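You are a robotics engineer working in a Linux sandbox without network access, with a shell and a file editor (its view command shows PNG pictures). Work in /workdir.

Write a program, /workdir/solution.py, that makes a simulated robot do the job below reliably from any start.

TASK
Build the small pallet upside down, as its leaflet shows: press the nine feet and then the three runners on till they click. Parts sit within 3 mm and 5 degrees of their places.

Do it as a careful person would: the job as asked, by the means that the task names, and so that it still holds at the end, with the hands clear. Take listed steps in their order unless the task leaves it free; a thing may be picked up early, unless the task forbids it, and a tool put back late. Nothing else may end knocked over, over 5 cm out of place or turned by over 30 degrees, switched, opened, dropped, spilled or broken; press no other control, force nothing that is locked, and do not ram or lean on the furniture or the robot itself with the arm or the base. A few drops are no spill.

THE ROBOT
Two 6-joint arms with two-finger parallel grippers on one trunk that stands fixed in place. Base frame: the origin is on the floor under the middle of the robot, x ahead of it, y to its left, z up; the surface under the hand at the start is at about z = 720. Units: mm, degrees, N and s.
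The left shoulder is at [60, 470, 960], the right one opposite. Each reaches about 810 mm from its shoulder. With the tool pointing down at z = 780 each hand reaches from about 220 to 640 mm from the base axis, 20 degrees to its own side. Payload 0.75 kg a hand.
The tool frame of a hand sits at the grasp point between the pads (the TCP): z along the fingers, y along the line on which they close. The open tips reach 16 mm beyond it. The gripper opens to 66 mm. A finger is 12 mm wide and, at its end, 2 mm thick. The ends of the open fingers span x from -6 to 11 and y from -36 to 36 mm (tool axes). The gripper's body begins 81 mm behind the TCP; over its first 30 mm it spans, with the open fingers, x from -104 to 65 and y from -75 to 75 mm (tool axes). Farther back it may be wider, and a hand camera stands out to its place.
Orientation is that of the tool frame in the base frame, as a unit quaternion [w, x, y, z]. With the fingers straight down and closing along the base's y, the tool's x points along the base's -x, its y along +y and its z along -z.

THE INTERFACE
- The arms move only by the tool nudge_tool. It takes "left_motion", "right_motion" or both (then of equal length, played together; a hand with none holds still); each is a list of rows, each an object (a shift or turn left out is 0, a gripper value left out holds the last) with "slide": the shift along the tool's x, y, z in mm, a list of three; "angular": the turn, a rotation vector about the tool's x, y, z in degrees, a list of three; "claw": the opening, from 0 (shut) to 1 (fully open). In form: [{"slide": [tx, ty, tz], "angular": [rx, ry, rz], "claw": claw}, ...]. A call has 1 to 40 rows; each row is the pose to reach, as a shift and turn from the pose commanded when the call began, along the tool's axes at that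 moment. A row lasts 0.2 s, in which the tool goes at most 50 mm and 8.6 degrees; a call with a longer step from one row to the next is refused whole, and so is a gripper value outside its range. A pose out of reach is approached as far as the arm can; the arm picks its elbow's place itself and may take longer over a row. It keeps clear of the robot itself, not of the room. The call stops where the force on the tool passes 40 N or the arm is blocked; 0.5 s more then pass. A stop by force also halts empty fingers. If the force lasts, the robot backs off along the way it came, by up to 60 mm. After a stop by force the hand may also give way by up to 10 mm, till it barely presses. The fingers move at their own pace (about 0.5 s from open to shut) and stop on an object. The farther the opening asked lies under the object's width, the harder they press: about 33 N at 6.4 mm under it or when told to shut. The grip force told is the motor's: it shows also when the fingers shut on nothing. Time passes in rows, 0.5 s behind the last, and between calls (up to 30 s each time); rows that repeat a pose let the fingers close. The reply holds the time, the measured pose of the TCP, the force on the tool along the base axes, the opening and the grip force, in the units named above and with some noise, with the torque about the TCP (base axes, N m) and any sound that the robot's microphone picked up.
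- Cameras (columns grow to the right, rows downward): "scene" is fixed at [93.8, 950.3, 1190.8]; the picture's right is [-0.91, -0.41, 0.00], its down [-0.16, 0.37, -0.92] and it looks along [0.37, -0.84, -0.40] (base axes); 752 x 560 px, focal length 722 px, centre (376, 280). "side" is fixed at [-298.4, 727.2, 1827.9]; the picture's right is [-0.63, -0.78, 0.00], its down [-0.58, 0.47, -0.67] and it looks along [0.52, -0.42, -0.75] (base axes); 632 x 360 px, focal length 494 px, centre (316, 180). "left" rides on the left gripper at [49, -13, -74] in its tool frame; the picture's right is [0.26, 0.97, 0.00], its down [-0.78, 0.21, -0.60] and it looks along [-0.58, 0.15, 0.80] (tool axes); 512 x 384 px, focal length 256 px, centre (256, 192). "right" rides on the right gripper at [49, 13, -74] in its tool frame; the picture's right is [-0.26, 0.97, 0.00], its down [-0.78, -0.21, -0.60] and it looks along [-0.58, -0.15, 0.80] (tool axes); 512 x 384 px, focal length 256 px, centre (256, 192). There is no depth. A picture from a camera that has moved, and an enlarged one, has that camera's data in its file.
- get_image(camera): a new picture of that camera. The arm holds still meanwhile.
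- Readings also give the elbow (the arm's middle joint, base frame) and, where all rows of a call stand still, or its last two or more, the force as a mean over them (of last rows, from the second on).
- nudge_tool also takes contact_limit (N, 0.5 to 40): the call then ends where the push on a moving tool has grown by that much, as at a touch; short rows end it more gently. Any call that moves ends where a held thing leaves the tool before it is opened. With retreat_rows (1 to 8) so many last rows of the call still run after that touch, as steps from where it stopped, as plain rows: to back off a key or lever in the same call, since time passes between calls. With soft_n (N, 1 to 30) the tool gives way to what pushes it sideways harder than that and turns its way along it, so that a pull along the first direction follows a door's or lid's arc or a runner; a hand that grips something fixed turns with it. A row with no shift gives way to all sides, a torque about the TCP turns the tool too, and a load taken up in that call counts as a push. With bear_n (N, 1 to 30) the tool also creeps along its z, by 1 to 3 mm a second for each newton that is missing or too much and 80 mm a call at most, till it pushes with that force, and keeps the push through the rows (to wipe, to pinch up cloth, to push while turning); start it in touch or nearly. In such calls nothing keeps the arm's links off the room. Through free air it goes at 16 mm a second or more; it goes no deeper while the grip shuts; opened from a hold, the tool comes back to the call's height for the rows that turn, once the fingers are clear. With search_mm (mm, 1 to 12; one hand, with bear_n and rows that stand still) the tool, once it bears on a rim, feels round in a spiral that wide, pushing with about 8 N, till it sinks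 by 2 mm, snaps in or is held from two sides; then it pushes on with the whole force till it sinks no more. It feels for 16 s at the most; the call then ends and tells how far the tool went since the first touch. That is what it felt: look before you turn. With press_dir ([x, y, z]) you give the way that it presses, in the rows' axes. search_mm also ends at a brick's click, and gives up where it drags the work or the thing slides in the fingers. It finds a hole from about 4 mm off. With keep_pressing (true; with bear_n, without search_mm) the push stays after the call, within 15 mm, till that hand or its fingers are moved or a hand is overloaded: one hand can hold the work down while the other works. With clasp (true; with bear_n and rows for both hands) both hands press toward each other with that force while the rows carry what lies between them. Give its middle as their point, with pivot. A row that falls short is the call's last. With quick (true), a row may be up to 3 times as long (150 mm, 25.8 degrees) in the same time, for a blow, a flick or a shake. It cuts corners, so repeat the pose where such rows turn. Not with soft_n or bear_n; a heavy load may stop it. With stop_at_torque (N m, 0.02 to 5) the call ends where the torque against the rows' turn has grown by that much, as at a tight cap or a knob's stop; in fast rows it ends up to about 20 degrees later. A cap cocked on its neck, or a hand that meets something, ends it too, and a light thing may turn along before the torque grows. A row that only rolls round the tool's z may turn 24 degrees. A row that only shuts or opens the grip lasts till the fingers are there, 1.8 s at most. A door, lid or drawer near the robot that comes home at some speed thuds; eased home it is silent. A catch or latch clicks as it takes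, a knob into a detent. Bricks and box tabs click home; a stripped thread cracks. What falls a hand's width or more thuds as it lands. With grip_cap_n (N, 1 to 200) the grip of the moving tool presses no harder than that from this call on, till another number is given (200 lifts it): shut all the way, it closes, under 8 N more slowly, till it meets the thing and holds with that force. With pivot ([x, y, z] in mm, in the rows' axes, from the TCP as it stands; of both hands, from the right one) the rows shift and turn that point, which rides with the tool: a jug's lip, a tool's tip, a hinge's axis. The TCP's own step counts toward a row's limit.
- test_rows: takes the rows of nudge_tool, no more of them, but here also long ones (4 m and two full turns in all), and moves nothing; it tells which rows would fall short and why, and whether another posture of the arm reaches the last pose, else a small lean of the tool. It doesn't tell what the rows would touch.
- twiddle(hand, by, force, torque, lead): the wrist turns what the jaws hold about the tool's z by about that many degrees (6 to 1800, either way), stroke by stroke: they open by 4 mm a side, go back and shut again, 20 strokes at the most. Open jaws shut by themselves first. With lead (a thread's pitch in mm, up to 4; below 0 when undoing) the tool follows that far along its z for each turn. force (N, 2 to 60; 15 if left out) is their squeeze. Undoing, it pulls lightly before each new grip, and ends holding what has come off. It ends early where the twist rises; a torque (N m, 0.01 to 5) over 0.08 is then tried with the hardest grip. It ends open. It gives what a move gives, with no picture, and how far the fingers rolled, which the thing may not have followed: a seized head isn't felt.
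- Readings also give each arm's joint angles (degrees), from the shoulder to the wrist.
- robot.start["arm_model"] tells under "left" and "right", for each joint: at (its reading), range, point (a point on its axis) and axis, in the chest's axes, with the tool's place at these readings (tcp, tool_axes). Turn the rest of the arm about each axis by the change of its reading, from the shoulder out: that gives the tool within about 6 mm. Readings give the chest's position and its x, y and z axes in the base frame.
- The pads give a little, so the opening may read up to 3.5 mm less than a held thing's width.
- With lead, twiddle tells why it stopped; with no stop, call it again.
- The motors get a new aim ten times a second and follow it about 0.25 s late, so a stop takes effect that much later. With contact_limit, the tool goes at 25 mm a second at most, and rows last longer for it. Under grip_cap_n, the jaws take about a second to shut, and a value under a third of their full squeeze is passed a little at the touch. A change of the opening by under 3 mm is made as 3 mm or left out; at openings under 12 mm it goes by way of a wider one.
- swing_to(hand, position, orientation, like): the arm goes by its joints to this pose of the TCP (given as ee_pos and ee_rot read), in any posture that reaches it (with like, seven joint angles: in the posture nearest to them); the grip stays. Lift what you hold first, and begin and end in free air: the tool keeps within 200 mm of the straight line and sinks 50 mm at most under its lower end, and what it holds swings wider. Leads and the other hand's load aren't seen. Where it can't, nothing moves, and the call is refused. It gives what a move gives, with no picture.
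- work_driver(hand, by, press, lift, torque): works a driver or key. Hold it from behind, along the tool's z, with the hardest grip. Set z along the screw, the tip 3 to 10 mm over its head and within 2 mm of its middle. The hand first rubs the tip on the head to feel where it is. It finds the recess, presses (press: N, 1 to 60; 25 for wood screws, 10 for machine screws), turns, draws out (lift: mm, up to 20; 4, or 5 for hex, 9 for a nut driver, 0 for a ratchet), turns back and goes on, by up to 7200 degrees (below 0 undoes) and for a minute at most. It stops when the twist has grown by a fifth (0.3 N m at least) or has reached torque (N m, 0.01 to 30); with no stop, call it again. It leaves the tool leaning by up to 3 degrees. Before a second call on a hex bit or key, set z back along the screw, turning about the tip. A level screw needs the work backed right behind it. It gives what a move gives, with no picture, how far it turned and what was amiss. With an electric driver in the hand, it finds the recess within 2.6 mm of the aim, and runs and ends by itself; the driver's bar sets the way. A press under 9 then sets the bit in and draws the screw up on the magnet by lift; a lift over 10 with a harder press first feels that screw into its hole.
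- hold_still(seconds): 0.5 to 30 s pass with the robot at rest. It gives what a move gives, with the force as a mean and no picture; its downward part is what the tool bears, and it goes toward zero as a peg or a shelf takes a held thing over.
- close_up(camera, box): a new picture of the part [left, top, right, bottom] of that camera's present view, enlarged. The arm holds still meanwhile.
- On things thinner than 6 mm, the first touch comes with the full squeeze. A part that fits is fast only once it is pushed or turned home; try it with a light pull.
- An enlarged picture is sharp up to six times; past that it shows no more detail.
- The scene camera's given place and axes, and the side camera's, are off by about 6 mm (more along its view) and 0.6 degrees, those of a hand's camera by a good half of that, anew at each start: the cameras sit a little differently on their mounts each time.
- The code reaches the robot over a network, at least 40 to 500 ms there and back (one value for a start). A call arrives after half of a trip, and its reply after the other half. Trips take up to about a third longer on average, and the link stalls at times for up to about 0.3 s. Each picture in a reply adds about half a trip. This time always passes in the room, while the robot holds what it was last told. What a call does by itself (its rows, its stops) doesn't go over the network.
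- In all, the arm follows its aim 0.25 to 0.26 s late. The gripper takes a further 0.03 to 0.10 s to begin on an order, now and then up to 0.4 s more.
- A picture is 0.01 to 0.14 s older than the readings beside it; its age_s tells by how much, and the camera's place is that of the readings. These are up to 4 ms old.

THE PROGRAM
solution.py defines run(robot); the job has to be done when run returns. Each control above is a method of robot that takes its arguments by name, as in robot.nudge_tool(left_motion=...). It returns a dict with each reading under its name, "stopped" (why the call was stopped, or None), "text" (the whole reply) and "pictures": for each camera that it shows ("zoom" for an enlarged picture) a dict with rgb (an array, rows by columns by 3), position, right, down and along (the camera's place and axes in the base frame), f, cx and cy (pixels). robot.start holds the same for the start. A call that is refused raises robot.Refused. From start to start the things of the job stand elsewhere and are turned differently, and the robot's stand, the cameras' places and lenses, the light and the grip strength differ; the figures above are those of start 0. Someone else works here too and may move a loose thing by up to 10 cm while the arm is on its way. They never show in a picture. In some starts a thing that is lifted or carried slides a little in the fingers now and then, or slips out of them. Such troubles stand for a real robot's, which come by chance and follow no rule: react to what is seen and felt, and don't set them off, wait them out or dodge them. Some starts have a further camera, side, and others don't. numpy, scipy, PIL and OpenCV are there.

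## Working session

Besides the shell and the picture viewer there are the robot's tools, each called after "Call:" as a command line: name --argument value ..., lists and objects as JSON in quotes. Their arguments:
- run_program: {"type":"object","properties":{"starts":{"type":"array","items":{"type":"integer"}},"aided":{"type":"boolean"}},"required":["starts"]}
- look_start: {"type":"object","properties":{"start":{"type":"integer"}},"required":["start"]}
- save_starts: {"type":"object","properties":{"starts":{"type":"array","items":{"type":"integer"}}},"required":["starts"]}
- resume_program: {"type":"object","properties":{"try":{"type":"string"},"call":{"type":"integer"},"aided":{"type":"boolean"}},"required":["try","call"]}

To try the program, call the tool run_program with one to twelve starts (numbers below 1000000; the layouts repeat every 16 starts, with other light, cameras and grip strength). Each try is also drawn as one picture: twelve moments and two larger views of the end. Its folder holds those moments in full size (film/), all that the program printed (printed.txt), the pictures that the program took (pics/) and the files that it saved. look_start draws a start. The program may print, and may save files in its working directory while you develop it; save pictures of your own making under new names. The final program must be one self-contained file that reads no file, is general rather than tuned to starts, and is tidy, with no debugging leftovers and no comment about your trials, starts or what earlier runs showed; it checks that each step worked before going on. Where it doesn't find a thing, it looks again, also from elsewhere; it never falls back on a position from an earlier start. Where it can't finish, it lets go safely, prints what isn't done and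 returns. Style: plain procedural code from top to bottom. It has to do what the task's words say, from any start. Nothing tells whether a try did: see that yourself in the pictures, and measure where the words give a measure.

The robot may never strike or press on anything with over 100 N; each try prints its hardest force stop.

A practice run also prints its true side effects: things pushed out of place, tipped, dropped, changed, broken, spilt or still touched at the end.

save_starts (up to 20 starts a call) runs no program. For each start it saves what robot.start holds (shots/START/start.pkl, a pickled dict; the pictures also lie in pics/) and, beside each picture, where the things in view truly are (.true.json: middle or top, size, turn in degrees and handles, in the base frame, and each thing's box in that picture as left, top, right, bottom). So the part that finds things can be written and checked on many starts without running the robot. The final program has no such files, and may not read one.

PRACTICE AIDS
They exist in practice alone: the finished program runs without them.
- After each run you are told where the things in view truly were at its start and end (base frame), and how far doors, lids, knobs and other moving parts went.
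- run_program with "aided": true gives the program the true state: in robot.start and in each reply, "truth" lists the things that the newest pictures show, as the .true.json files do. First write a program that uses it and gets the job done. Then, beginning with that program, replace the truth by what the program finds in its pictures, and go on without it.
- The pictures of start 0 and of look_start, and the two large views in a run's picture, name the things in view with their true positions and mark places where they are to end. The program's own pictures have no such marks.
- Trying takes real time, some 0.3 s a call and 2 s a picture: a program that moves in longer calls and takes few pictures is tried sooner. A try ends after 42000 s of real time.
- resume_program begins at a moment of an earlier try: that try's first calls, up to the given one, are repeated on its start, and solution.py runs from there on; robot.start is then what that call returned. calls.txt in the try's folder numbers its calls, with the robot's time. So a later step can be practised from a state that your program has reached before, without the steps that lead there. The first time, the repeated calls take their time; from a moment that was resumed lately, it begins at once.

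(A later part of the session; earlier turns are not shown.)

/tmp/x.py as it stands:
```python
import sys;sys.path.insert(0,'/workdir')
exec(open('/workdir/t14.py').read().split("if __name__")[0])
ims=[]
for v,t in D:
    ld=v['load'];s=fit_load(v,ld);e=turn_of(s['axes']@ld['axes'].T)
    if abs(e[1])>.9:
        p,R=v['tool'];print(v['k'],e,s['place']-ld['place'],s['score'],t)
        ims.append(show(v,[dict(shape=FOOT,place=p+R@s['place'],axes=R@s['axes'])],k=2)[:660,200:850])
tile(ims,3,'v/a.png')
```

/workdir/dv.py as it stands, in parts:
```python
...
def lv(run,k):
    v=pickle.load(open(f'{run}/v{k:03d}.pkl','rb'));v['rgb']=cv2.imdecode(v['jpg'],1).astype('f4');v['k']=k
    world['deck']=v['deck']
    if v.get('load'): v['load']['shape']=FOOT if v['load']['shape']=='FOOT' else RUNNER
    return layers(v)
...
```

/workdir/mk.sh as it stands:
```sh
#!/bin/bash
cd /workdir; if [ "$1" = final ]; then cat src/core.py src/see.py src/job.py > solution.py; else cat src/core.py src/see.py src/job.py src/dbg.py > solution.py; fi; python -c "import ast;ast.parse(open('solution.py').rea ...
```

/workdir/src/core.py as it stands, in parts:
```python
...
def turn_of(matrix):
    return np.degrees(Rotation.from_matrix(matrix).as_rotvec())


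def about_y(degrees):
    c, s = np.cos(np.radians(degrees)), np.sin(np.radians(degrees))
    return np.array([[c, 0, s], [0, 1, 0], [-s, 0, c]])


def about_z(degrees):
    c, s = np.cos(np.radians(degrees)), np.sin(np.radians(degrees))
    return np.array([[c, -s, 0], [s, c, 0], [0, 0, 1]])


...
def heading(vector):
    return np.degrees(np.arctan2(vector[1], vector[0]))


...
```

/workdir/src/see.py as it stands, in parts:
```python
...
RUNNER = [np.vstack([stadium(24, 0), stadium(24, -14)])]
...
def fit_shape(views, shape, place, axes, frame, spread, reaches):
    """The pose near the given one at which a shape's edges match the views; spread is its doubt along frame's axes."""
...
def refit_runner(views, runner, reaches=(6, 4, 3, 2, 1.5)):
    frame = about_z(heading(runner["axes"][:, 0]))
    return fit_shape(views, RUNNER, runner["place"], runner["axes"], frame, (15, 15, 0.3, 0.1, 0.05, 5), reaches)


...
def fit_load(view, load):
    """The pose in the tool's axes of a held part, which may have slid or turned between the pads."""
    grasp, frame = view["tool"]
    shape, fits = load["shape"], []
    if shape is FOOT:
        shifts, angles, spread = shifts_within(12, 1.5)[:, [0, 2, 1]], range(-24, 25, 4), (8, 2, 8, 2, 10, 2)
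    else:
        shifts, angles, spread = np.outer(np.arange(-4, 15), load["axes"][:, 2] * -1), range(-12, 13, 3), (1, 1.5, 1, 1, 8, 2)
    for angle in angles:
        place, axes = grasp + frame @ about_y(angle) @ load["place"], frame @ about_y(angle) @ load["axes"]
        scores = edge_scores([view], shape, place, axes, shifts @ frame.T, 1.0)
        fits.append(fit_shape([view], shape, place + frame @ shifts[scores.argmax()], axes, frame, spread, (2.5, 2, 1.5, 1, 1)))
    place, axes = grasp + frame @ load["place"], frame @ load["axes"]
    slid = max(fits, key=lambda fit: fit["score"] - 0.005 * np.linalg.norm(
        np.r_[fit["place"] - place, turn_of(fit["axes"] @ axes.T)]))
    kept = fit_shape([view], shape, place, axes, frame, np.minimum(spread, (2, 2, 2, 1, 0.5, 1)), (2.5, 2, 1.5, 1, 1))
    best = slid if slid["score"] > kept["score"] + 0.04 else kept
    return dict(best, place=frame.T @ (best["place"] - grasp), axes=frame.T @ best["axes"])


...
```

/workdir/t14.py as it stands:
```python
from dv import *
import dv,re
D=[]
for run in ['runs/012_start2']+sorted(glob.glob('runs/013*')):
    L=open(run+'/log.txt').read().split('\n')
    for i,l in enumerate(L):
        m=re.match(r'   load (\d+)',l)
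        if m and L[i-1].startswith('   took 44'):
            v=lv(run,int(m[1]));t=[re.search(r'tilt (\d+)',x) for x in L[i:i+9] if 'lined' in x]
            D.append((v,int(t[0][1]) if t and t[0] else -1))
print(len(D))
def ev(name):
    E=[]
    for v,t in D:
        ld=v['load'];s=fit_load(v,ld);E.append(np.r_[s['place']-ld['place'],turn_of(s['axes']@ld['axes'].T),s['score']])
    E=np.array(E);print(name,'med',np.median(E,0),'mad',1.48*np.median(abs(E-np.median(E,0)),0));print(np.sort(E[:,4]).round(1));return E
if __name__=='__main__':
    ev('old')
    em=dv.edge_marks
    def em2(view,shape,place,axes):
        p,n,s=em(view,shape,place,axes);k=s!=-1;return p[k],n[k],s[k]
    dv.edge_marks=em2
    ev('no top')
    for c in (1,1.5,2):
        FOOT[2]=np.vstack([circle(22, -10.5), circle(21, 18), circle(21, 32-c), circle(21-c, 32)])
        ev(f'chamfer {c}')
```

View /workdir/v/a.png

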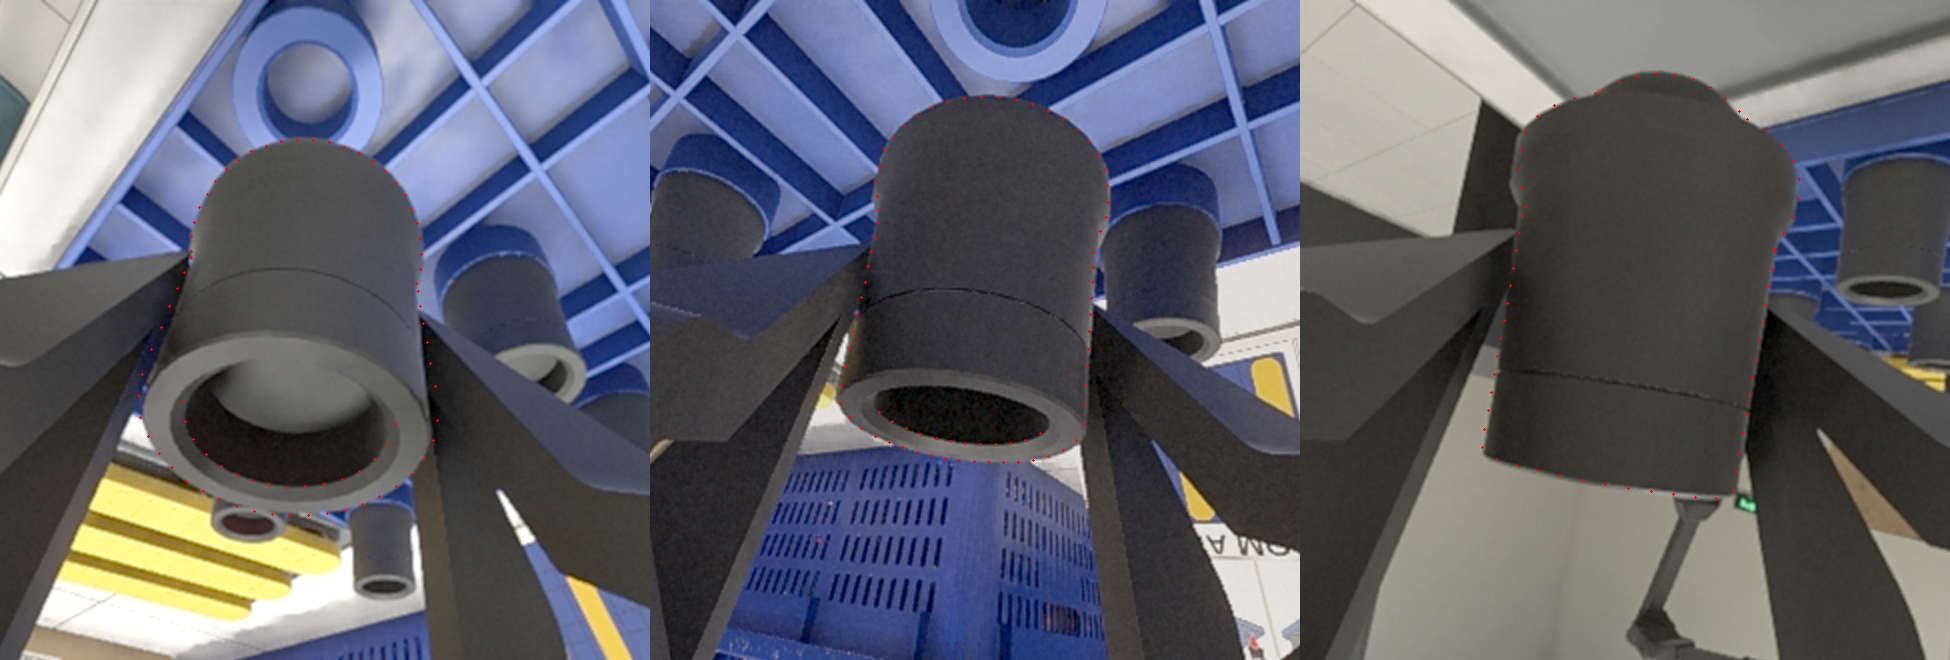

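```bash
cd /workdir && sed -i 's/kept\["score"\] + 0.04/kept["score"] + 0.08/' src/see.py && python /tmp/x.py && ./mk.sh && rm -rf runs/00*/pics runs/012*/pics runs/013*/pics
```

```text
58
66 [-0.23 -1.01  0.14] [1.44 0.05 3.57] 0.789987099658689 1
```

Call:
run_program --starts '[5,12,1,7,15]' --aided true

```text
start 5: the program ran to its end; ended at 661 s after 524 calls; force stops 0; side effects: none; picture: runs/015_start5/film.png
truly, at the start (base frame, mm): pallet deck middle [445.0, 80.0, 733.0], turned -90.0 degrees; pallet foot middle [331.0, 511.0, 756.0], turned -91.0 degrees; pallet foot middle [330.0, 435.0, 756.0], turned -91.0 degrees; pallet foot middle [328.0, 359.0, 756.0], turned -91.0 degrees; pallet foot middle [419.0, 509.0, 756.0], turned -91.0 degrees; pallet foot middle [418.0, 433.0, 756.0], turned -91.0 degrees; pallet foot middle [416.0, 357.0, 756.0], turned -91.0 degrees; pallet foot middle [516.0, 476.0, 747.0], turned -101.0 degrees; pallet foot middle [506.0, 431.0, 756.0], turned -91.0 degrees; pallet foot middle [600.0, 364.0, 743.0], turned -63.0 degrees; pallet runner middle [425.0, -202.0, 737.0], turned -91.0 degrees; pallet runner middle [423.0, -280.0, 737.0], turned -91.0 degrees; pallet runner middle [421.0, -358.0, 737.0], turned -91.0 degrees; foot tray middle [418.0, 433.0, 725.0], turned -91.0 degrees; runner tray middle [423.0, -280.0, 724.0], turned -91.0 degrees; pallet leaflet middle [740.0, 114.0, 853.0], turned -89.0 degrees
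truly, at the end (base frame, mm): pallet deck middle [447.0, 80.0, 733.0], turned -90.0 degrees; pallet foot middle [565.0, 248.0, 766.0], turned 171.0 degrees; pallet foot middle [565.0, 80.0, 766.0], turned 150.0 degrees; pallet foot middle [564.0, -88.0, 766.0], turned 161.0 degrees; pallet foot middle [447.0, 248.0, 766.0], turned -130.0 degrees; pallet foot middle [447.0, 80.0, 766.0], turned -170.0 degrees; pallet foot middle [446.0, -88.0, 766.0], turned 110.0 degrees; pallet foot middle [329.0, 80.0, 766.0], turned 153.0 degrees; pallet foot middle [328.0, -88.0, 766.0], turned 140.0 degrees; pallet foot middle [329.0, 248.0, 766.0], turned -87.0 degrees; pallet runner middle [447.0, 248.0, 799.0], turned -90.0 degrees; pallet runner middle [447.0, 80.0, 799.0], turned -90.0 degrees; pallet runner middle [446.0, -88.0, 799.0], turned -90.0 degrees; foot tray middle [418.0, 433.0, 725.0], turned -91.0 degrees; runner tray middle [423.0, -280.0, 724.0], turned -91.0 degrees; left full carton flap middle [534.0, -605.0, 1122.0], turned to 243.0 degrees (shut 0.0, open 190.0)
truly, parts that move: left full carton flap turns from 0 (shut) to 190 (open) degrees: 243 at the start, 243 to 243 on the way, 243 at the end; barcode reader clear key slides from 0 (shut) to 2 (open) mm: -0 at the start, -0 to -0 on the way, -0 at the end
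The pallet is built.

start 12: the program ran to its end; ended at 737 s after 593 calls; force stops 1, the hardest at 40 N; side effects: none; picture: runs/015_start12/film.png
truly, at the start (base frame, mm): pallet deck middle [492.0, -32.0, 733.0], turned -90.0 degrees; pallet foot middle [392.0, 396.0, 756.0], turned -90.0 degrees; pallet foot middle [392.0, 320.0, 756.0], turned -90.0 degrees; pallet foot middle [392.0, 244.0, 756.0], turned -90.0 degrees; pallet foot middle [480.0, 396.0, 756.0], turned -90.0 degrees; pallet foot middle [480.0, 320.0, 756.0], turned -90.0 degrees; pallet foot middle [480.0, 244.0, 756.0], turned -90.0 degrees; pallet foot middle [568.0, 396.0, 756.0], turned -90.0 degrees; pallet foot middle [565.0, 334.0, 747.0], turned 131.0 degrees; pallet foot middle [698.0, 191.0, 743.0], turned 120.0 degrees; pallet runner middle [458.0, -303.0, 737.0], turned -90.0 degrees; pallet runner middle [458.0, -381.0, 737.0], turned -90.0 degrees; pallet runner middle [458.0, -459.0, 737.0], turned -90.0 degrees; foot tray middle [480.0, 320.0, 725.0], turned -90.0 degrees; runner tray middle [458.0, -381.0, 724.0], turned -90.0 degrees
truly, at the end (base frame, mm): pallet deck middle [495.0, -29.0, 733.0], turned -90.0 degrees; pallet foot middle [611.0, 140.0, 766.0], turned 161.0 degrees; pallet foot middle [613.0, -28.0, 766.0], turned -129.0 degrees; pallet foot middle [614.0, -196.0, 766.0], turned -108.0 degrees; pallet foot middle [493.0, 139.0, 766.0], turned -120.0 degrees; pallet foot middle [495.0, -29.0, 766.0], turned 171.0 degrees; pallet foot middle [496.0, -197.0, 766.0], turned -107.0 degrees; pallet foot middle [378.0, -198.0, 766.0], turned -69.0 degrees; pallet foot middle [377.0, -30.0, 766.0], turned 160.0 degrees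; pallet foot middle [375.0, 138.0, 766.0], turned 20.0 degrees; pallet runner middle [493.0, 139.0, 799.0], turned 90.0 degrees; pallet runner middle [495.0, -29.0, 799.0], turned -89.0 degrees; pallet runner middle [496.0, -197.0, 799.0], turned -89.0 degrees; runner tray middle [458.0, -381.0, 724.0], turned -90.0 degrees; foot tray middle [480.0, 320.0, 725.0], turned -90.0 degrees; left full carton flap middle [584.0, -705.0, 1122.0], turned to 243.0 degrees (shut 0.0, open 190.0)
truly, parts that move: left full carton flap turns from 0 (shut) to 190 (open) degrees: 243 at the start, 243 to 243 on the way, 243 at the end; barcode reader clear key slides from 0 (shut) to 2 (open) mm: -0 at the start, -0 to -0 on the way, -0 at the end
The pallet is built.

start 1: the program ran to its end; ended at 960 s after 537 calls; force stops 0; side effects: none; picture: runs/015_start1/film.png
truly, at the start (base frame, mm): pallet deck middle [456.0, 75.0, 733.0], turned -92.0 degrees; pallet foot middle [274.0, 515.0, 743.0], turned -132.0 degrees; pallet foot middle [342.0, 420.0, 756.0], turned -90.0 degrees; pallet foot middle [342.0, 344.0, 756.0], turned -90.0 degrees; pallet foot middle [430.0, 496.0, 756.0], turned -90.0 degrees; pallet foot middle [430.0, 420.0, 756.0], turned -90.0 degrees; pallet foot middle [430.0, 344.0, 756.0], turned -90.0 degrees; pallet foot middle [518.0, 496.0, 756.0], turned -90.0 degrees; pallet foot middle [518.0, 420.0, 756.0], turned -90.0 degrees; pallet foot middle [606.0, 423.0, 743.0], turned 142.0 degrees; pallet runner middle [440.0, -197.0, 737.0], turned -91.0 degrees; pallet runner middle [438.0, -275.0, 737.0], turned -91.0 degrees; pallet runner middle [436.0, -353.0, 737.0], turned -91.0 degrees; foot tray middle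 [430.0, 420.0, 725.0], turned -90.0 degrees; runner tray middle [438.0, -275.0, 724.0], turned -91.0 degrees; pallet leaflet middle [735.0, 112.0, 853.0], turned -90.0 degrees
truly, at the end (base frame, mm): pallet deck middle [458.0, 74.0, 733.0], turned -92.0 degrees; pallet foot middle [340.0, 79.0, 766.0], turned -26.0 degrees; pallet foot middle [576.0, 70.0, 766.0], turned 8.0 degrees; pallet foot middle [570.0, -98.0, 766.0], turned -64.0 degrees; pallet foot middle [458.0, 74.0, 766.0], turned -142.0 degrees; pallet foot middle [452.0, -94.0, 766.0], turned 118.0 degrees; pallet foot middle [582.0, 238.0, 766.0], turned -62.0 degrees; pallet foot middle [334.0, -89.0, 766.0], turned -152.0 degrees; pallet foot middle [464.0, 242.0, 766.0], turned -72.0 degrees; pallet foot middle [346.0, 246.0, 766.0], turned -30.0 degrees; pallet runner middle [464.0, 242.0, 799.0], turned -92.0 degrees; pallet runner middle [458.0, 74.0, 799.0], turned -92.0 degrees; pallet runner middle [452.0, -94.0, 799.0], turned -92.0 degrees; foot tray middle [430.0, 420.0, 725.0], turned -90.0 degrees; runner tray middle [438.0, -274.0, 724.0], turned -91.0 degrees; barcode reader clear key middle [316.0, 738.0, 763.0], slid to -0.0 (shut 0.0, open 2.0)
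truly, parts that move: barcode reader clear key slides from 0 (shut) to 2 (open) mm: -0 at the start, -0 to -0 on the way, -0 at the end; left full carton flap turns from 0 (shut) to 190 (open) degrees: 243 at the start, 243 to 243 on the way, 243 at the end
trying again: a part slipped from the right hand
The pallet is built.

start 7: the program ran to its end; ended at 879 s after 547 calls; force stops 1, the hardest at 40 N; side effects: none; picture: runs/015_start7/film.png
truly, at the start (base frame, mm): pallet deck middle [489.0, 76.0, 733.0], turned -92.0 degrees; pallet foot middle [392.0, 496.0, 756.0], turned -90.0 degrees; pallet foot middle [392.0, 420.0, 756.0], turned -90.0 degrees; pallet foot middle [392.0, 344.0, 756.0], turned -90.0 degrees; pallet foot middle [309.0, 534.0, 743.0], turned 152.0 degrees; pallet foot middle [480.0, 420.0, 756.0], turned -90.0 degrees; pallet foot middle [480.0, 344.0, 756.0], turned -90.0 degrees; pallet foot middle [568.0, 496.0, 756.0], turned -90.0 degrees; pallet foot middle [568.0, 420.0, 756.0], turned -90.0 degrees; pallet foot middle [650.0, 377.0, 743.0], turned -91.0 degrees; pallet runner middle [487.0, -200.0, 737.0], turned -88.0 degrees; pallet runner middle [490.0, -278.0, 737.0], turned -88.0 degrees; pallet runner middle [492.0, -356.0, 737.0], turned -88.0 degrees; foot tray middle [480.0, 420.0, 725.0], turned -90.0 degrees; runner tray middle [490.0, -278.0, 724.0], turned -88.0 degrees
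truly, at the end (base frame, mm): pallet deck middle [501.0, 76.0, 733.0], turned -92.0 degrees; pallet foot middle [624.0, 241.0, 766.0], turned -122.0 degrees; pallet foot middle [619.0, 73.0, 766.0], turned 128.0 degrees; pallet foot middle [615.0, -95.0, 766.0], turned -114.0 degrees; pallet foot middle [383.0, 79.0, 766.0], turned 19.0 degrees; pallet foot middle [501.0, 76.0, 766.0], turned -132.0 degrees; pallet foot middle [497.0, -92.0, 766.0], turned -104.0 degrees; pallet foot middle [379.0, -89.0, 766.0], turned -152.0 degrees; pallet foot middle [506.0, 244.0, 766.0], turned -72.0 degrees; pallet foot middle [388.0, 247.0, 766.0], turned -26.0 degrees; pallet runner middle [506.0, 244.0, 799.0], turned -91.0 degrees; pallet runner middle [490.0, -278.0, 737.0], turned -88.0 degrees; pallet runner middle [492.0, -356.0, 737.0], turned -88.0 degrees; foot tray middle [480.0, 420.0, 725.0], turned -90.0 degrees; runner tray middle [490.0, -278.0, 724.0], turned -88.0 degrees; left full carton flap middle [584.0, -605.0, 1122.0], turned to 243.0 degrees (shut 0.0, open 190.0)
truly, parts that move: left full carton flap turns from 0 (shut) to 190 (open) degrees: 243 at the start, 243 to 243 on the way, 243 at the end; barcode reader clear key slides from 0 (shut) to 2 (open) mm: -0 at the start, -0 to -0 on the way, -0 at the end
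trying again: the left arm didn't get to its aim
trying again: a part has moved
trying again: a part has moved
trying again: the left arm didn't get to its aim
trying again: the left arm was stopped on its way
trying again: the left arm was stopped on its way
Not finished (no part could be pressed into the next seat): 0 feet and 3 runners are not pressed on.

start 15: the program ran to its end; ended at 968 s after 580 calls; force stops 0; side effects: none; picture: runs/015_start15/film.png
truly, at the start (base frame, mm): pallet deck middle [497.0, 80.0, 733.0], turned -90.0 degrees; pallet foot middle [395.0, 486.0, 756.0], turned -90.0 degrees; pallet foot middle [396.0, 410.0, 756.0], turned -90.0 degrees; pallet foot middle [396.0, 334.0, 756.0], turned -90.0 degrees; pallet foot middle [483.0, 486.0, 756.0], turned -90.0 degrees; pallet foot middle [484.0, 410.0, 756.0], turned -90.0 degrees; pallet foot middle [484.0, 334.0, 756.0], turned -90.0 degrees; pallet foot middle [591.0, 487.0, 749.0], turned -64.0 degrees; pallet foot middle [572.0, 410.0, 756.0], turned -90.0 degrees; pallet foot middle [655.0, 354.0, 743.0], turned 58.0 degrees; pallet runner middle [468.0, -211.0, 737.0], turned -89.0 degrees; pallet runner middle [469.0, -289.0, 737.0], turned -89.0 degrees; pallet runner middle [470.0, -367.0, 737.0], turned -89.0 degrees; runner tray middle [469.0, -289.0, 724.0], turned -89.0 degrees; foot tray middle [484.0, 410.0, 725.0], turned -90.0 degrees
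truly, at the end (base frame, mm): pallet deck middle [499.0, 80.0, 733.0], turned -90.0 degrees; pallet foot middle [615.0, 249.0, 766.0], turned -118.0 degrees; pallet foot middle [617.0, 81.0, 766.0], turned 131.0 degrees; pallet foot middle [618.0, -87.0, 766.0], turned -107.0 degrees; pallet foot middle [497.0, 248.0, 766.0], turned -118.0 degrees; pallet foot middle [499.0, 80.0, 766.0], turned -78.0 degrees; pallet foot middle [500.0, -88.0, 766.0], turned -96.0 degrees; pallet foot middle [381.0, 79.0, 766.0], turned -103.0 degrees; pallet foot middle [382.0, -89.0, 766.0], turned -168.0 degrees; pallet foot middle [379.0, 247.0, 766.0], turned -70.0 degrees; pallet runner middle [497.0, 248.0, 799.0], turned -90.0 degrees; pallet runner middle [499.0, 80.0, 799.0], turned -90.0 degrees; pallet runner middle [500.0, -88.0, 799.0], turned -90.0 degrees; foot tray middle [484.0, 410.0, 725.0], turned -90.0 degrees; runner tray middle [469.0, -289.0, 724.0], turned -89.0 degrees; left full carton flap middle [584.0, -605.0, 1122.0], turned to 243.0 degrees (shut 0.0, open 190.0)
truly, parts that move: left full carton flap turns from 0 (shut) to 190 (open) degrees: 243 at the start, 243 to 243 on the way, 243 at the end; barcode reader clear key slides from 0 (shut) to 2 (open) mm: -0 at the start, -0 to -0 on the way, -0 at the end
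The pallet is built.
```

```bash
cd /workdir && n=$(grep -n "SEAT 9" runs/015_start7/log.txt | head -1 | cut -d: -f1); sed -n "$((n-1)),\$p" runs/015_start7/log.txt | cut -c1-230; grep -n "MISHAP\|out of reach" runs/015_start7/log.txt | head -3
```

```text
survey views 93 95 expected 3 ['[ 480. -285.  750.] t0 0.93', '[ 479. -206.  750.] t0 0.93', '[ 482. -363.  750.] t0 0.92']
t=672.7 call~374 SEAT 9 right [ 479.1 -206.   750.3] -> [-34.5 -84.  768. ] seat=False cost 85 tilt 20 cpu 0.5
   inspect 95 [ 0.4 -0.7  0.3] 0.91 TRUE-est [ 1.5 -0.5 -0.5] tilt 0 yaw 1.6 deckerr [ 0.4 -0.1  0.9]
   refit [96] [ 0.2 -0.1 -0.2] 0.87
   refit [95, 96] [-0.3 -0.   0. ] 0.94
   settle 1 [-0.5  0.3  0.7  0.1  0.1 -0.2] q [ 35.  40.  96. -18.  29.  51.] reach 447
   took 47.2 [ 0.2 -0.  -2.6]
   load 97 [-0.1 -0.1  0.6] [-0.2 -0.7  0.1] 0.79
   deck True [ 0.4 -0.   0.1] (28, 7, 0.9)
   settle 1 [ 0.4 -0.9 -2.  -0.1  0.1 -0.3] q [ 53.  55.  51. -13.  63.  60.] reach 569
   load 98 [ 0.  -0.   0.5] [-0.2 -0.2  0. ] 0.75
   deck True [0.4 0.3 0. ] (39, 22, 0.89)
   settle 1 [ 1.1  0.4  2.   0.2 -0.  -0. ] q [ 53.  57.  51. -13.  62.  60.] reach 570
   lined TRUE-est [ 1.4  0.1 -0. ] tilt 1 yaw -1.4 deckerr [-0.5 -0.4  0.7]
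   let go at [ 1.7 -0.5  0.4] TRUE-est [ 3.5 -0.5  1. ] tilt 0 yaw -1.4 deckerr [-0.5 -0.4  0.7]
t=701.8 call~392 SEAT 9 left [451.  -13.5 768. ] -> [  0. 168. 812.] seat=True cost 40 tilt 24 cpu 0.5
   inspect 99 [ 3.4 -0.5  0. ] 0.91 TRUE-est [0.2 0.1 1. ] tilt 0 yaw -1.4 deckerr [-0.5 -0.4  0.7]
   refit [100] [-0.4  0.3 -0. ] 0.86
   refit [99, 100] [-0.3  0.1 -0. ] 0.94
   settle 1 [ 1.2 -1.2 -1.1  0.2  0.  -0.2] q [ 58.  61.  51. -30.  55.  74.] reach 567
   took 47.2 [ 0.5  0.  -4.6]
   load 101 [-0.1  0.4  0.2] [ 0.2  0.  -0.1] 0.77
   deck True [-0.8 -0.3 -0.1] (64, 13, 1.0)
   settle 1 [ 0.2  1.6 -1.3 -0.   0.1 -0.1] q [ 34.  25. 104. -31.  31.  59.] reach 418
   load 102 [-0.1 -0.2 -0.1] [-0.1 -0.   0.2] 0.71
   deck True [ 0.2 -0.2 -0. ] (66, 11, 1.0)
   settle 1 [ 1.  -1.1  0.3  0.1 -0.1  0.2] q [ 34.  27. 104. -34.  29.  62.] reach 416
   lined TRUE-est [-0.3  0.4  0.7] tilt 0 yaw -1.4 deckerr [0.1 0.2 0.8]
      >> 412 ['heard: snap']
   press steps 7 h -0.7 before [-0.  -0.6  6.9 -0.1 -0.3 -0.3] after [ 7.8 -3.9  6.8  0.  -2.  -1.8]
!!! MISHAP the left arm didn't get to its aim call~ 419 view 102 t 746.9
   deck True [ 5.  -2.  -1.3] (184, 27, 0.89)
survey views 103 109 expected 3 ['[ 481. -285.  751.] t0 0.94', '[506. 242. 807.] t1 0.93', '[ 483. -364.  751.] t0 0.92']
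t=765.7 call~432 SEAT 9 left [505.8 241.8 806.9] -> [  0. 168. 812.] seat=True cost 42 tilt 12 cpu 0.5
   inspect 109 [-2.2 -8.   0.2] 0.88 TRUE-est [-1.2 -0.2  4.9] tilt 0 yaw -3.4 deckerr [0.1 0.1 0.1]
   refit [110] [8.1 0.7 0.3] 0.80
!!! MISHAP a part has moved call~ 438 view 110 t 777.8
   deck True [-0.1  0.1  0. ] (283, 30, 0.89)
survey views 111 117 expected 3 ['[507. 241. 807.] t1 0.95', '[ 481. -285.  751.] t0 0.94', '[ 482. -363.  750.] t0 0.90']
t=798.0 call~451 SEAT 9 left [506.9 241.5 807.1] -> [  0. 168. 812.] seat=True cost 66 tilt 12 cpu 0.5
   inspect 117 [-2.  -7.6  0.3] 0.86 TRUE-est [-2.5 -0.1  4.6] tilt 0 yaw -3.4 deckerr [ 0.2 -0.   0.1]
   refit [118] [-15.4   0.7   0.4] 0.87
!!! MISHAP a part has moved call~ 457 view 118 t 817.1
   deck True [ 0.2 -0.2 -0. ] (244, 32, 0.89)
survey views 119 125 expected 3 ['[507. 243. 806.] t2 0.95', '[ 481. -284.  751.] t0 0.94', '[ 482. -363.  751.] t0 0.92']
t=841.5 call~470 SEAT 9 left [507.2 243.1 806. ] -> [  0. 168. 812.] seat=True cost 110 tilt 12 cpu 0.5
   inspect 125 [-2.3 -9.8  0.2] 0.83 TRUE-est [-2.4  0.4  5.8] tilt 0 yaw -3.4 deckerr [0.  0.2 0.1]
   refit [126] [6.  3.2 0.1] 0.63
   refit [125, 126] [0.6 0.3 0.5] 0.80
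   settle 1 [ 0.7 -0.4 -0.7  0.1 -0.   0.1] q [ 35.  30. 107. -55.  22.  83.] reach 406
   took 47.2 [-0.7  0.  -4.1]
!!! MISHAP the left arm didn't get to its aim call~ 480 view 126 t 861.1
      >> 481 ['stopped in row 4 (left hand): the force on the tool passed its limit at 40 N (the readings are from after the stop); the commanded pose is now the mea']
!!! MISHAP the left arm was stopped on its way call~ 481 view 126 t 862.5
   load 127 [-1.7  0.5 -2.6] [-0.2 -2.7  0.1] 0.72
   deck False [0. 0. 0.] (27, 0, 0.49)
      >> 484 ['stopped in row 6 (left hand): the arm was blocked; the commanded pose is now the measured one']
!!! MISHAP the left arm was stopped on its way call~ 484 view 127 t 867.0
   let go at [ 3.9  1.4 11.3] TRUE-est [-0.1  2.5  0. ] tilt 0 yaw -1.4 deckerr [4.1 2.2 1.1]
263:!!! MISHAP the left arm didn't get to its aim call~ 419 view 102 t 746.9
269:!!! MISHAP a part has moved call~ 438 view 110 t 777.8
275:!!! MISHAP a part has moved call~ 457 view 118 t 817.1
```

```bash
cd /workdir && awk '$2>733 && $2<748' runs/015_start7/calls.txt; grep -h "press steps [5-9]" runs/01[235]*/log.txt | cut -c1-150
```

```text
463 734.1 s nudge_tool
464 735.4 s nudge_tool
465 736.6 s nudge_tool
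466 737.8 s nudge_tool
467 739.1 s nudge_tool
468 740.3 s nudge_tool
469 741.5 s nudge_tool
470 743.4 s nudge_tool
471 745.1 s nudge_tool
472 746.9 s nudge_tool
   press steps 6 h -1.9 before [ 0.  -0.   5.9 -0.3 -0.3 -0. ] after [-1.3  0.  -1.9  0.   0.1 -0.2]
   press steps 7 h -2.8 before [ 0.6 -0.2  5.5 -0.1 -0.3  0. ] after [-0.6  0.3 -2.8  0.2 -0.  -0.1]
   press steps 6 h -1.4 before [ 0.9  0.3  9.3  0.1 -0.4 -0.1] after [-1.6 -0.3 -1.4 -0.1 -0.   0.2]
   press steps 7 h -4.2 before [-0.3  1.   1.7  0.4  0.2 -0.2] after [-1.5  2.  -2.8  0.4 -0.2 -0.2]
   press steps 7 h -5.2 before [ 0.5  0.6  7.2 -0.  -0.3 -0.2] after [-1.7  0.1 -5.1 -0.1 -0.1 -0. ]
   press steps 7 h -3.4 before [ 0.5  0.   6.2 -0.2 -0.3 -0.1] after [-0.8 -0.5 -3.3  0.1 -0.2 -0.1]
   press steps 7 h -1.2 before [-0.3 -0.4  3.9 -0.1 -0.   0.1] after [-0.4  0.2 -1.9 -0.1  0.1 -0.1]
   press steps 7 h -2.4 before [ 0.1 -1.1  5.6 -0.2 -0.   0.1] after [ 0.  -0.4 -1.7 -0.3 -0.3  0.2]
   press steps 7 h -3.6 before [ 1.8  0.2  8.1 -0.1 -0.5 -0. ] after [-0.3 -0.2 -2.9 -0.2 -0.   0.1]
   press steps 7 h -2.3 before [ 0.4  0.   3.3 -0.2 -0.1 -0. ] after [ 0.4  0.1 -2.3 -0.3 -0.5  0. ]
   press steps 7 h -1.6 before [-0.5  0.6  8.2  0.3 -0.3  0.1] after [-1.5 -0.8 -1.6 -0.1  0.1  0.1]
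   press steps 7 h -2.0 before [-0.3  0.   2.6 -0.3  0.2  0. ] after [ 0.2 -0.  -2.1  0.1  0.1  0.1]
   press steps 5 h -0.5 before [-0.2  0.   4.8  0.  -0.2 -0. ] after [ 1.  -0.2 -0.4 -0.4 -0.5  0.8]
   press steps 7 h -2.2 before [-0.2 -0.   1.7  0.3  0.2 -0.1] after [-0.7 -0.1 -1.5  0.   0.2 -0.1]
   press steps 7 h -2.4 before [ 0.7 -0.2  5.8 -0.2 -0.1  0.1] after [-0.3 -0.  -2.1  0.2  0.2  0. ]
   press steps 7 h -2.2 before [ 0.3 -0.3  3.9  0.  -0.2  0.1] after [-0.2 -0.1 -1.8  0.2 -0.4  0.2]
   press steps 7 h -1.6 before [ 0.3  0.8  2.5 -0.   0.2 -0.1] after [ 0.3  0.4 -1.2 -0.2 -0.1 -0. ]
   press steps 7 h -3.1 before [ 0.3  0.9  6.4 -0.  -0.2 -0. ] after [-0.8  0.4 -3.1  0.2  0.1 -0.2]
   press steps 7 h -2.1 before [ 0.5  0.2  7.1  0.1 -0.2  0. ] after [-0.9 -0.5 -2.1  0.  -0.2  0. ]
   press steps 7 h -2.2 before [ 0.4  0.3  6.7 -0.1 -0.2 -0.2] after [-0.9  1.  -1.5 -0.1  0.1 -0.2]
   press steps 7 h -1.8 before [ 0.4 -0.5  7.5 -0.1 -0.3 -0.1] after [-1.   1.1 -1.2  0.4  0.2 -0.1]
   press steps 7 h -2.2 before [ 0.5  0.6  7.1 -0.1 -0.  -0.2] after [-0.7 -0.3 -1.4 -0.1  0.1 -0.2]
   press steps 5 h -0.1 before [ 1.3 -0.3  3.7 -0.1 -0.2 -0.3] after [ 1.3  0.3  0.2 -0.  -0.2  0.3]
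   press steps 7 h -2.7 before [ 1.1 -0.5  6.9  0.1 -0.2 -0.2] after [-0.6  0.1 -2.6  0.2  0.1 -0.2]
   press steps 7 h -1.4 before [-0.7  0.2  3.6  0.1  0.  -0.3] after [-0.5 -0.2 -1.2  0.3 -0.1 -0.3]
   press steps 7 h -1.7 before [ 0.5 -0.5  1.8 -0.1 -0.2 -0.1] after [ 0.5 -0.8 -2.4  0.1 -0.4 -0.1]
   press steps 7 h -0.7 before [-0.  -0.6  6.9 -0.1 -0.3 -0.3] after [ 7.8 -3.9  6.8  0.  -2.  -1.8]
```

```bash
cd /workdir && cat > solution.py <<'EOF'
def run(robot):
    print(robot.start['text'])
EOF
```

```text
(no output)
```

Call:
resume_program --try "runs/015_start7" --call 469

```text
start 7: the program ran to its end; ended at 742 s after 0 calls; force stops 0; side effects: pallet runner is still touched; picture: runs/016_start7/film.png
truly, at the start (base frame, mm): pallet deck middle [489.0, 76.0, 733.0], turned -92.0 degrees; pallet foot middle [392.0, 496.0, 756.0], turned -90.0 degrees; pallet foot middle [392.0, 420.0, 756.0], turned -90.0 degrees; pallet foot middle [392.0, 344.0, 756.0], turned -90.0 degrees; pallet foot middle [309.0, 534.0, 743.0], turned 152.0 degrees; pallet foot middle [480.0, 420.0, 756.0], turned -90.0 degrees; pallet foot middle [480.0, 344.0, 756.0], turned -90.0 degrees; pallet foot middle [568.0, 496.0, 756.0], turned -90.0 degrees; pallet foot middle [568.0, 420.0, 756.0], turned -90.0 degrees; pallet foot middle [650.0, 377.0, 743.0], turned -91.0 degrees; pallet runner middle [487.0, -200.0, 737.0], turned -88.0 degrees; pallet runner middle [490.0, -278.0, 737.0], turned -88.0 degrees; pallet runner middle [492.0, -356.0, 737.0], turned -88.0 degrees; foot tray middle [480.0, 420.0, 725.0], turned -90.0 degrees; runner tray middle [490.0, -278.0, 724.0], turned -88.0 degrees
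truly, at the end (base frame, mm): pallet deck middle [492.0, 76.0, 733.0], turned -91.0 degrees; pallet foot middle [614.0, 241.0, 766.0], turned -122.0 degrees; pallet foot middle [610.0, 73.0, 766.0], turned 128.0 degrees; pallet foot middle [605.0, -95.0, 766.0], turned -114.0 degrees; pallet foot middle [374.0, 79.0, 766.0], turned 19.0 degrees; pallet foot middle [492.0, 76.0, 766.0], turned -132.0 degrees; pallet foot middle [487.0, -92.0, 766.0], turned -104.0 degrees; pallet foot middle [369.0, -89.0, 766.0], turned -152.0 degrees; pallet foot middle [496.0, 244.0, 766.0], turned -72.0 degrees; pallet foot middle [378.0, 247.0, 766.0], turned -26.0 degrees; pallet runner middle [496.0, 244.0, 799.0], turned -91.0 degrees; pallet runner middle [490.0, -278.0, 737.0], turned -88.0 degrees; pallet runner middle [492.0, -356.0, 737.0], turned -88.0 degrees; foot tray middle [480.0, 420.0, 725.0], turned -90.0 degrees; pallet leaflet middle [801.0, 126.0, 853.0], turned -88.0 degrees; runner tray middle [490.0, -278.0, 724.0], turned -88.0 degrees
truly, parts that move: left full carton flap turns from 0 (shut) to 190 (open) degrees: 243 at the start, 243 to 243 on the way, 243 at the end
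time: 741.5
left_ee_pos: [499.6, 239.1, 808.7]
left_ee_rot: [0.249, -0.006, 0.968, -0.005]
left_wrist_force: [11.0, -5.9, 38.0]
left_wrist_torque: [0.02, 0.09, 0.16]
left_grip_width: 47.2
left_finger_force: 32.8
left_joint angles: [33.8, 29.2, 0.0, 105.2, -37.4, 25.6, 65.7]
left_elbow: [224.9, 360.1, 1193.2]
right_ee_pos: [304.1, -393.5, 993.4]
right_ee_rot: [0.001, -0.138, 0.989, 0.046]
right_wrist_force: [2.7, 0.8, -1.2]
right_wrist_torque: [-0.02, -0.04, -0.03]
right_grip_width: 60.1
right_finger_force: 0.0
right_joint angles: [13.4, -18.5, 0.0, 122.1, 5.4, 75.7, -3.8]
right_elbow: [22.9, -479.3, 1263.0]
left joints allow a turn about the tool's z of: [240.0, -110.0]
chest position: [-0.4, -0.4, 960.1]
chest axes: [[1.0, 0.0, 0.0005], [0.0, 1.0, 0.0004], [-0.0005, -0.0004, 1.0]]
```

Call:
resume_program --try "runs/015_start7" --call 470

```text
start 7: the program ran to its end; ended at 744 s after 0 calls; force stops 0; side effects: pallet runner is still touched; picture: runs/017_start7/film.png
truly, at the start (base frame, mm): pallet deck middle [489.0, 76.0, 733.0], turned -92.0 degrees; pallet foot middle [392.0, 496.0, 756.0], turned -90.0 degrees; pallet foot middle [392.0, 420.0, 756.0], turned -90.0 degrees; pallet foot middle [392.0, 344.0, 756.0], turned -90.0 degrees; pallet foot middle [309.0, 534.0, 743.0], turned 152.0 degrees; pallet foot middle [480.0, 420.0, 756.0], turned -90.0 degrees; pallet foot middle [480.0, 344.0, 756.0], turned -90.0 degrees; pallet foot middle [568.0, 496.0, 756.0], turned -90.0 degrees; pallet foot middle [568.0, 420.0, 756.0], turned -90.0 degrees; pallet foot middle [650.0, 377.0, 743.0], turned -91.0 degrees; pallet runner middle [487.0, -200.0, 737.0], turned -88.0 degrees; pallet runner middle [490.0, -278.0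, 737.0], turned -88.0 degrees; pallet runner middle [492.0, -356.0, 737.0], turned -88.0 degrees; foot tray middle [480.0, 420.0, 725.0], turned -90.0 degrees; runner tray middle [490.0, -278.0, 724.0], turned -88.0 degrees
truly, at the end (base frame, mm): pallet deck middle [497.0, 73.0, 737.0], turned -93.0 degrees; pallet foot middle [623.0, 235.0, 774.0], turned -123.0 degrees; pallet foot middle [615.0, 67.0, 770.0], turned 127.0 degrees; pallet foot middle [606.0, -101.0, 767.0], turned -116.0 degrees; pallet foot middle [379.0, 78.0, 770.0], turned 18.0 degrees; pallet foot middle [497.0, 73.0, 770.0], turned -133.0 degrees; pallet foot middle [488.0, -95.0, 767.0], turned -105.0 degrees; pallet foot middle [371.0, -89.0, 767.0], turned -153.0 degrees; pallet foot middle [505.0, 240.0, 774.0], turned -74.0 degrees; pallet foot middle [387.0, 246.0, 774.0], turned -27.0 degrees; pallet runner middle [505.0, 240.0, 807.0], turned -93.0 degrees; pallet runner middle [490.0, -278.0, 737.0], turned -88.0 degrees; pallet runner middle [492.0, -356.0, 737.0], turned -88.0 degrees; foot tray middle [480.0, 420.0, 725.0], turned -90.0 degrees; pallet leaflet middle [801.0, 126.0, 853.0], turned -88.0 degrees; runner tray middle [490.0, -278.0, 724.0], turned -88.0 degrees
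time: 743.4
left_ee_pos: [507.7, 234.9, 816.4]
left_ee_rot: [0.264, 0.006, 0.965, -0.006]
left_wrist_force: [4.8, -1.9, -23.0]
left_wrist_torque: [0.74, 0.03, 0.01]
left_grip_width: 47.2
left_finger_force: 32.9
left_joint angles: [33.8, 29.1, 0.0, 104.1, -39.1, 25.4, 65.6]
left_elbow: [223.9, 360.1, 1193.2]
right_ee_pos: [304.1, -393.5, 993.4]
right_ee_rot: [0.001, -0.138, 0.989, 0.046]
right_wrist_force: [-0.4, 0.2, -0.9]
right_wrist_torque: [0.0, -0.16, -0.02]
right_grip_width: 60.1
right_finger_force: 0.0
right_joint angles: [13.4, -18.5, 0.0, 122.1, 5.4, 75.8, -3.8]
right_elbow: [22.9, -479.3, 1263.0]
left joints allow a turn about the tool's z of: [240.0, -110.0]
chest position: [0.2, -0.0, 960.1]
chest axes: [[1.0, 0.0, -0.0002], [0.0, 1.0, -0.0001], [0.0002, 0.0001, 1.0]]
```

```bash
cd /workdir && cat > t15.py <<'EOF'
from dv import *
import re
D=[]
for run in sorted(glob.glob('runs/01[35]*')):
    L=open(run+'/log.txt').read().split('\n')
    for i,l in enumerate(L):
        m=re.match(r'   refit \[(\d+), (\d+)\]',l)
        if m and any(x.startswith('   took 47') for x in L[i:i+3]):
            a,b=lv(run,int(m[1])),lv(run,int(m[2]))
            p=min(b['loose'],key=lambda p:np.linalg.norm(p['place']-b['tool'][0]));p=dict(p,shape=RUNNER)
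            D.append((a,b,refit_runner([a,b],p)))
print(len(D))
def rr(views,r,reaches,sz,sa):
    return fit_shape(views, RUNNER, r["place"], r["axes"], about_z(heading(r["axes"][:, 0])), (15, 15, sz, sa, sa, 5), reaches)
for sz,sa in ((.3,.1),(3,.1),(3,1),(5,3)):
  for dz,da in ((0,0),(5,0),(-5,0),(4,4)):
    E=[]
    for a,b,p in D:
        q=dict(p,place=p['place']+[0,0,dz],axes=p['axes']@about_y(da))
        q1=rr([a],q,(12,10,8,6,4,3,2,1.5),sz,sa);q2=rr([b],q1,(6,4,3,2,1.5),sz,sa);q3=rr([a,b],q1,(6,4,3,2,1.5),sz,sa)
        E.append(np.r_[np.linalg.norm(q2['place']-q1['place']),(q3['place']-p['place'])@p['axes'],turn_of(p['axes'].T@q3['axes']),q3['score']])
    E=np.array(E);print(sz,sa,'|',dz,da,np.median(E,0),'max',abs(E).max(0).round(1))
EOF
python t15.py; grep -c "heard" runs/01[235]*/log.txt; grep -h heard runs/01[235]*/log.txt | sed 's/.*\[/[/' | sort | uniq -c
```

```text
35
0.3 0.1 | 0 0 [ 0.83 -0.27  0.03  0.22 -0.   -0.01 -0.    0.94] max [4.5 1.2 0.1 0.7 0.  0.1 0.1 0.9]
0.3 0.1 | 5 0 [ 8.47 -5.48  0.21  4.46  0.01  0.04  0.01  0.83] max [18.4  7.4  0.9  5.   0.   0.1  0.3  0.9]
0.3 0.1 | -5 0 [ 8.98  5.78 -0.44 -4.34 -0.01 -0.03  0.19  0.85] max [22.5  7.4  1.   4.8  0.   0.1  0.5  0.9]
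0.3 0.1 | 4 4 [13.13 -0.62  0.13  3.88  0.01  3.94 -0.16  0.78] max [26.9  2.6  0.6  4.2  0.   4.   0.4  0.8]
3 0.1 | 0 0 [ 4.02 -0.33  0.03  0.32 -0.    0.03 -0.    0.94] max [7.8 3.7 0.4 3.7 0.  0.1 0.3 0.9]
3 0.1 | 5 0 [ 4.37 -0.32  0.02  0.36 -0.    0.03 -0.    0.94] max [8.3 3.8 0.4 3.6 0.  0.1 0.3 0.9]
3 0.1 | -5 0 [ 3.49 -0.29  0.02  0.31 -0.    0.03 -0.    0.94] max [8.  3.5 0.4 3.5 0.  0.1 0.3 0.9]
3 0.1 | 4 4 [13.13 -0.24  0.02  9.29 -0.    3.9   0.11  0.77] max [24.5  2.5  1.4 10.3  0.   4.   0.6  0.8]
3 1 | 0 0 [ 3.67 -0.16  0.07  0.66 -0.03  0.26 -0.03  0.94] max [5.4 2.3 0.4 5.4 1.3 1.5 0.3 0.9]
3 1 | 5 0 [ 4.16 -0.19  0.07  0.74 -0.    0.25 -0.01  0.94] max [5.9 2.1 0.4 5.3 1.3 1.5 0.3 0.9]
3 1 | -5 0 [ 3.2  -0.15  0.08  0.58  0.07  0.21 -0.01  0.94] max [4.9 2.2 0.4 5.4 1.4 1.5 0.3 0.9]
3 1 | 4 4 [ 4.98  0.03  0.07  0.89  0.14  0.38 -0.03  0.94] max [7.1 2.2 0.4 5.4 1.2 1.5 0.3 0.9]
5 3 | 0 0 [ 3.95 -0.23  0.05  0.45  0.32  0.2  -0.01  0.94] max [5.7 2.1 0.4 5.4 4.2 1.6 0.3 0.9]
5 3 | 5 0 [ 3.99 -0.15  0.07  0.49  0.22  0.2  -0.03  0.94] max [5.7 2.3 0.4 5.4 4.6 1.5 0.3 0.9]
5 3 | -5 0 [ 3.87 -0.23  0.09  0.59  0.03  0.18 -0.01  0.94] max [5.5 2.1 0.5 5.4 4.  1.6 0.3 0.9]
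5 3 | 4 4 [ 4.13 -0.14  0.07  0.58  0.06  0.22 -0.02  0.94] max [6.2 2.1 0.4 5.4 4.6 1.5 0.3 0.9]
runs/012_start2/log.txt:12
runs/013_start10/log.txt:12
runs/013_start11/log.txt:12
runs/013_start12/log.txt:12
runs/013_start5/log.txt:6
runs/015_start1/log.txt:12
runs/015_start12/log.txt:12
runs/015_start15/log.txt:12
runs/015_start5/log.txt:12
runs/015_start7/log.txt:10
    112 ['heard: snap']
```

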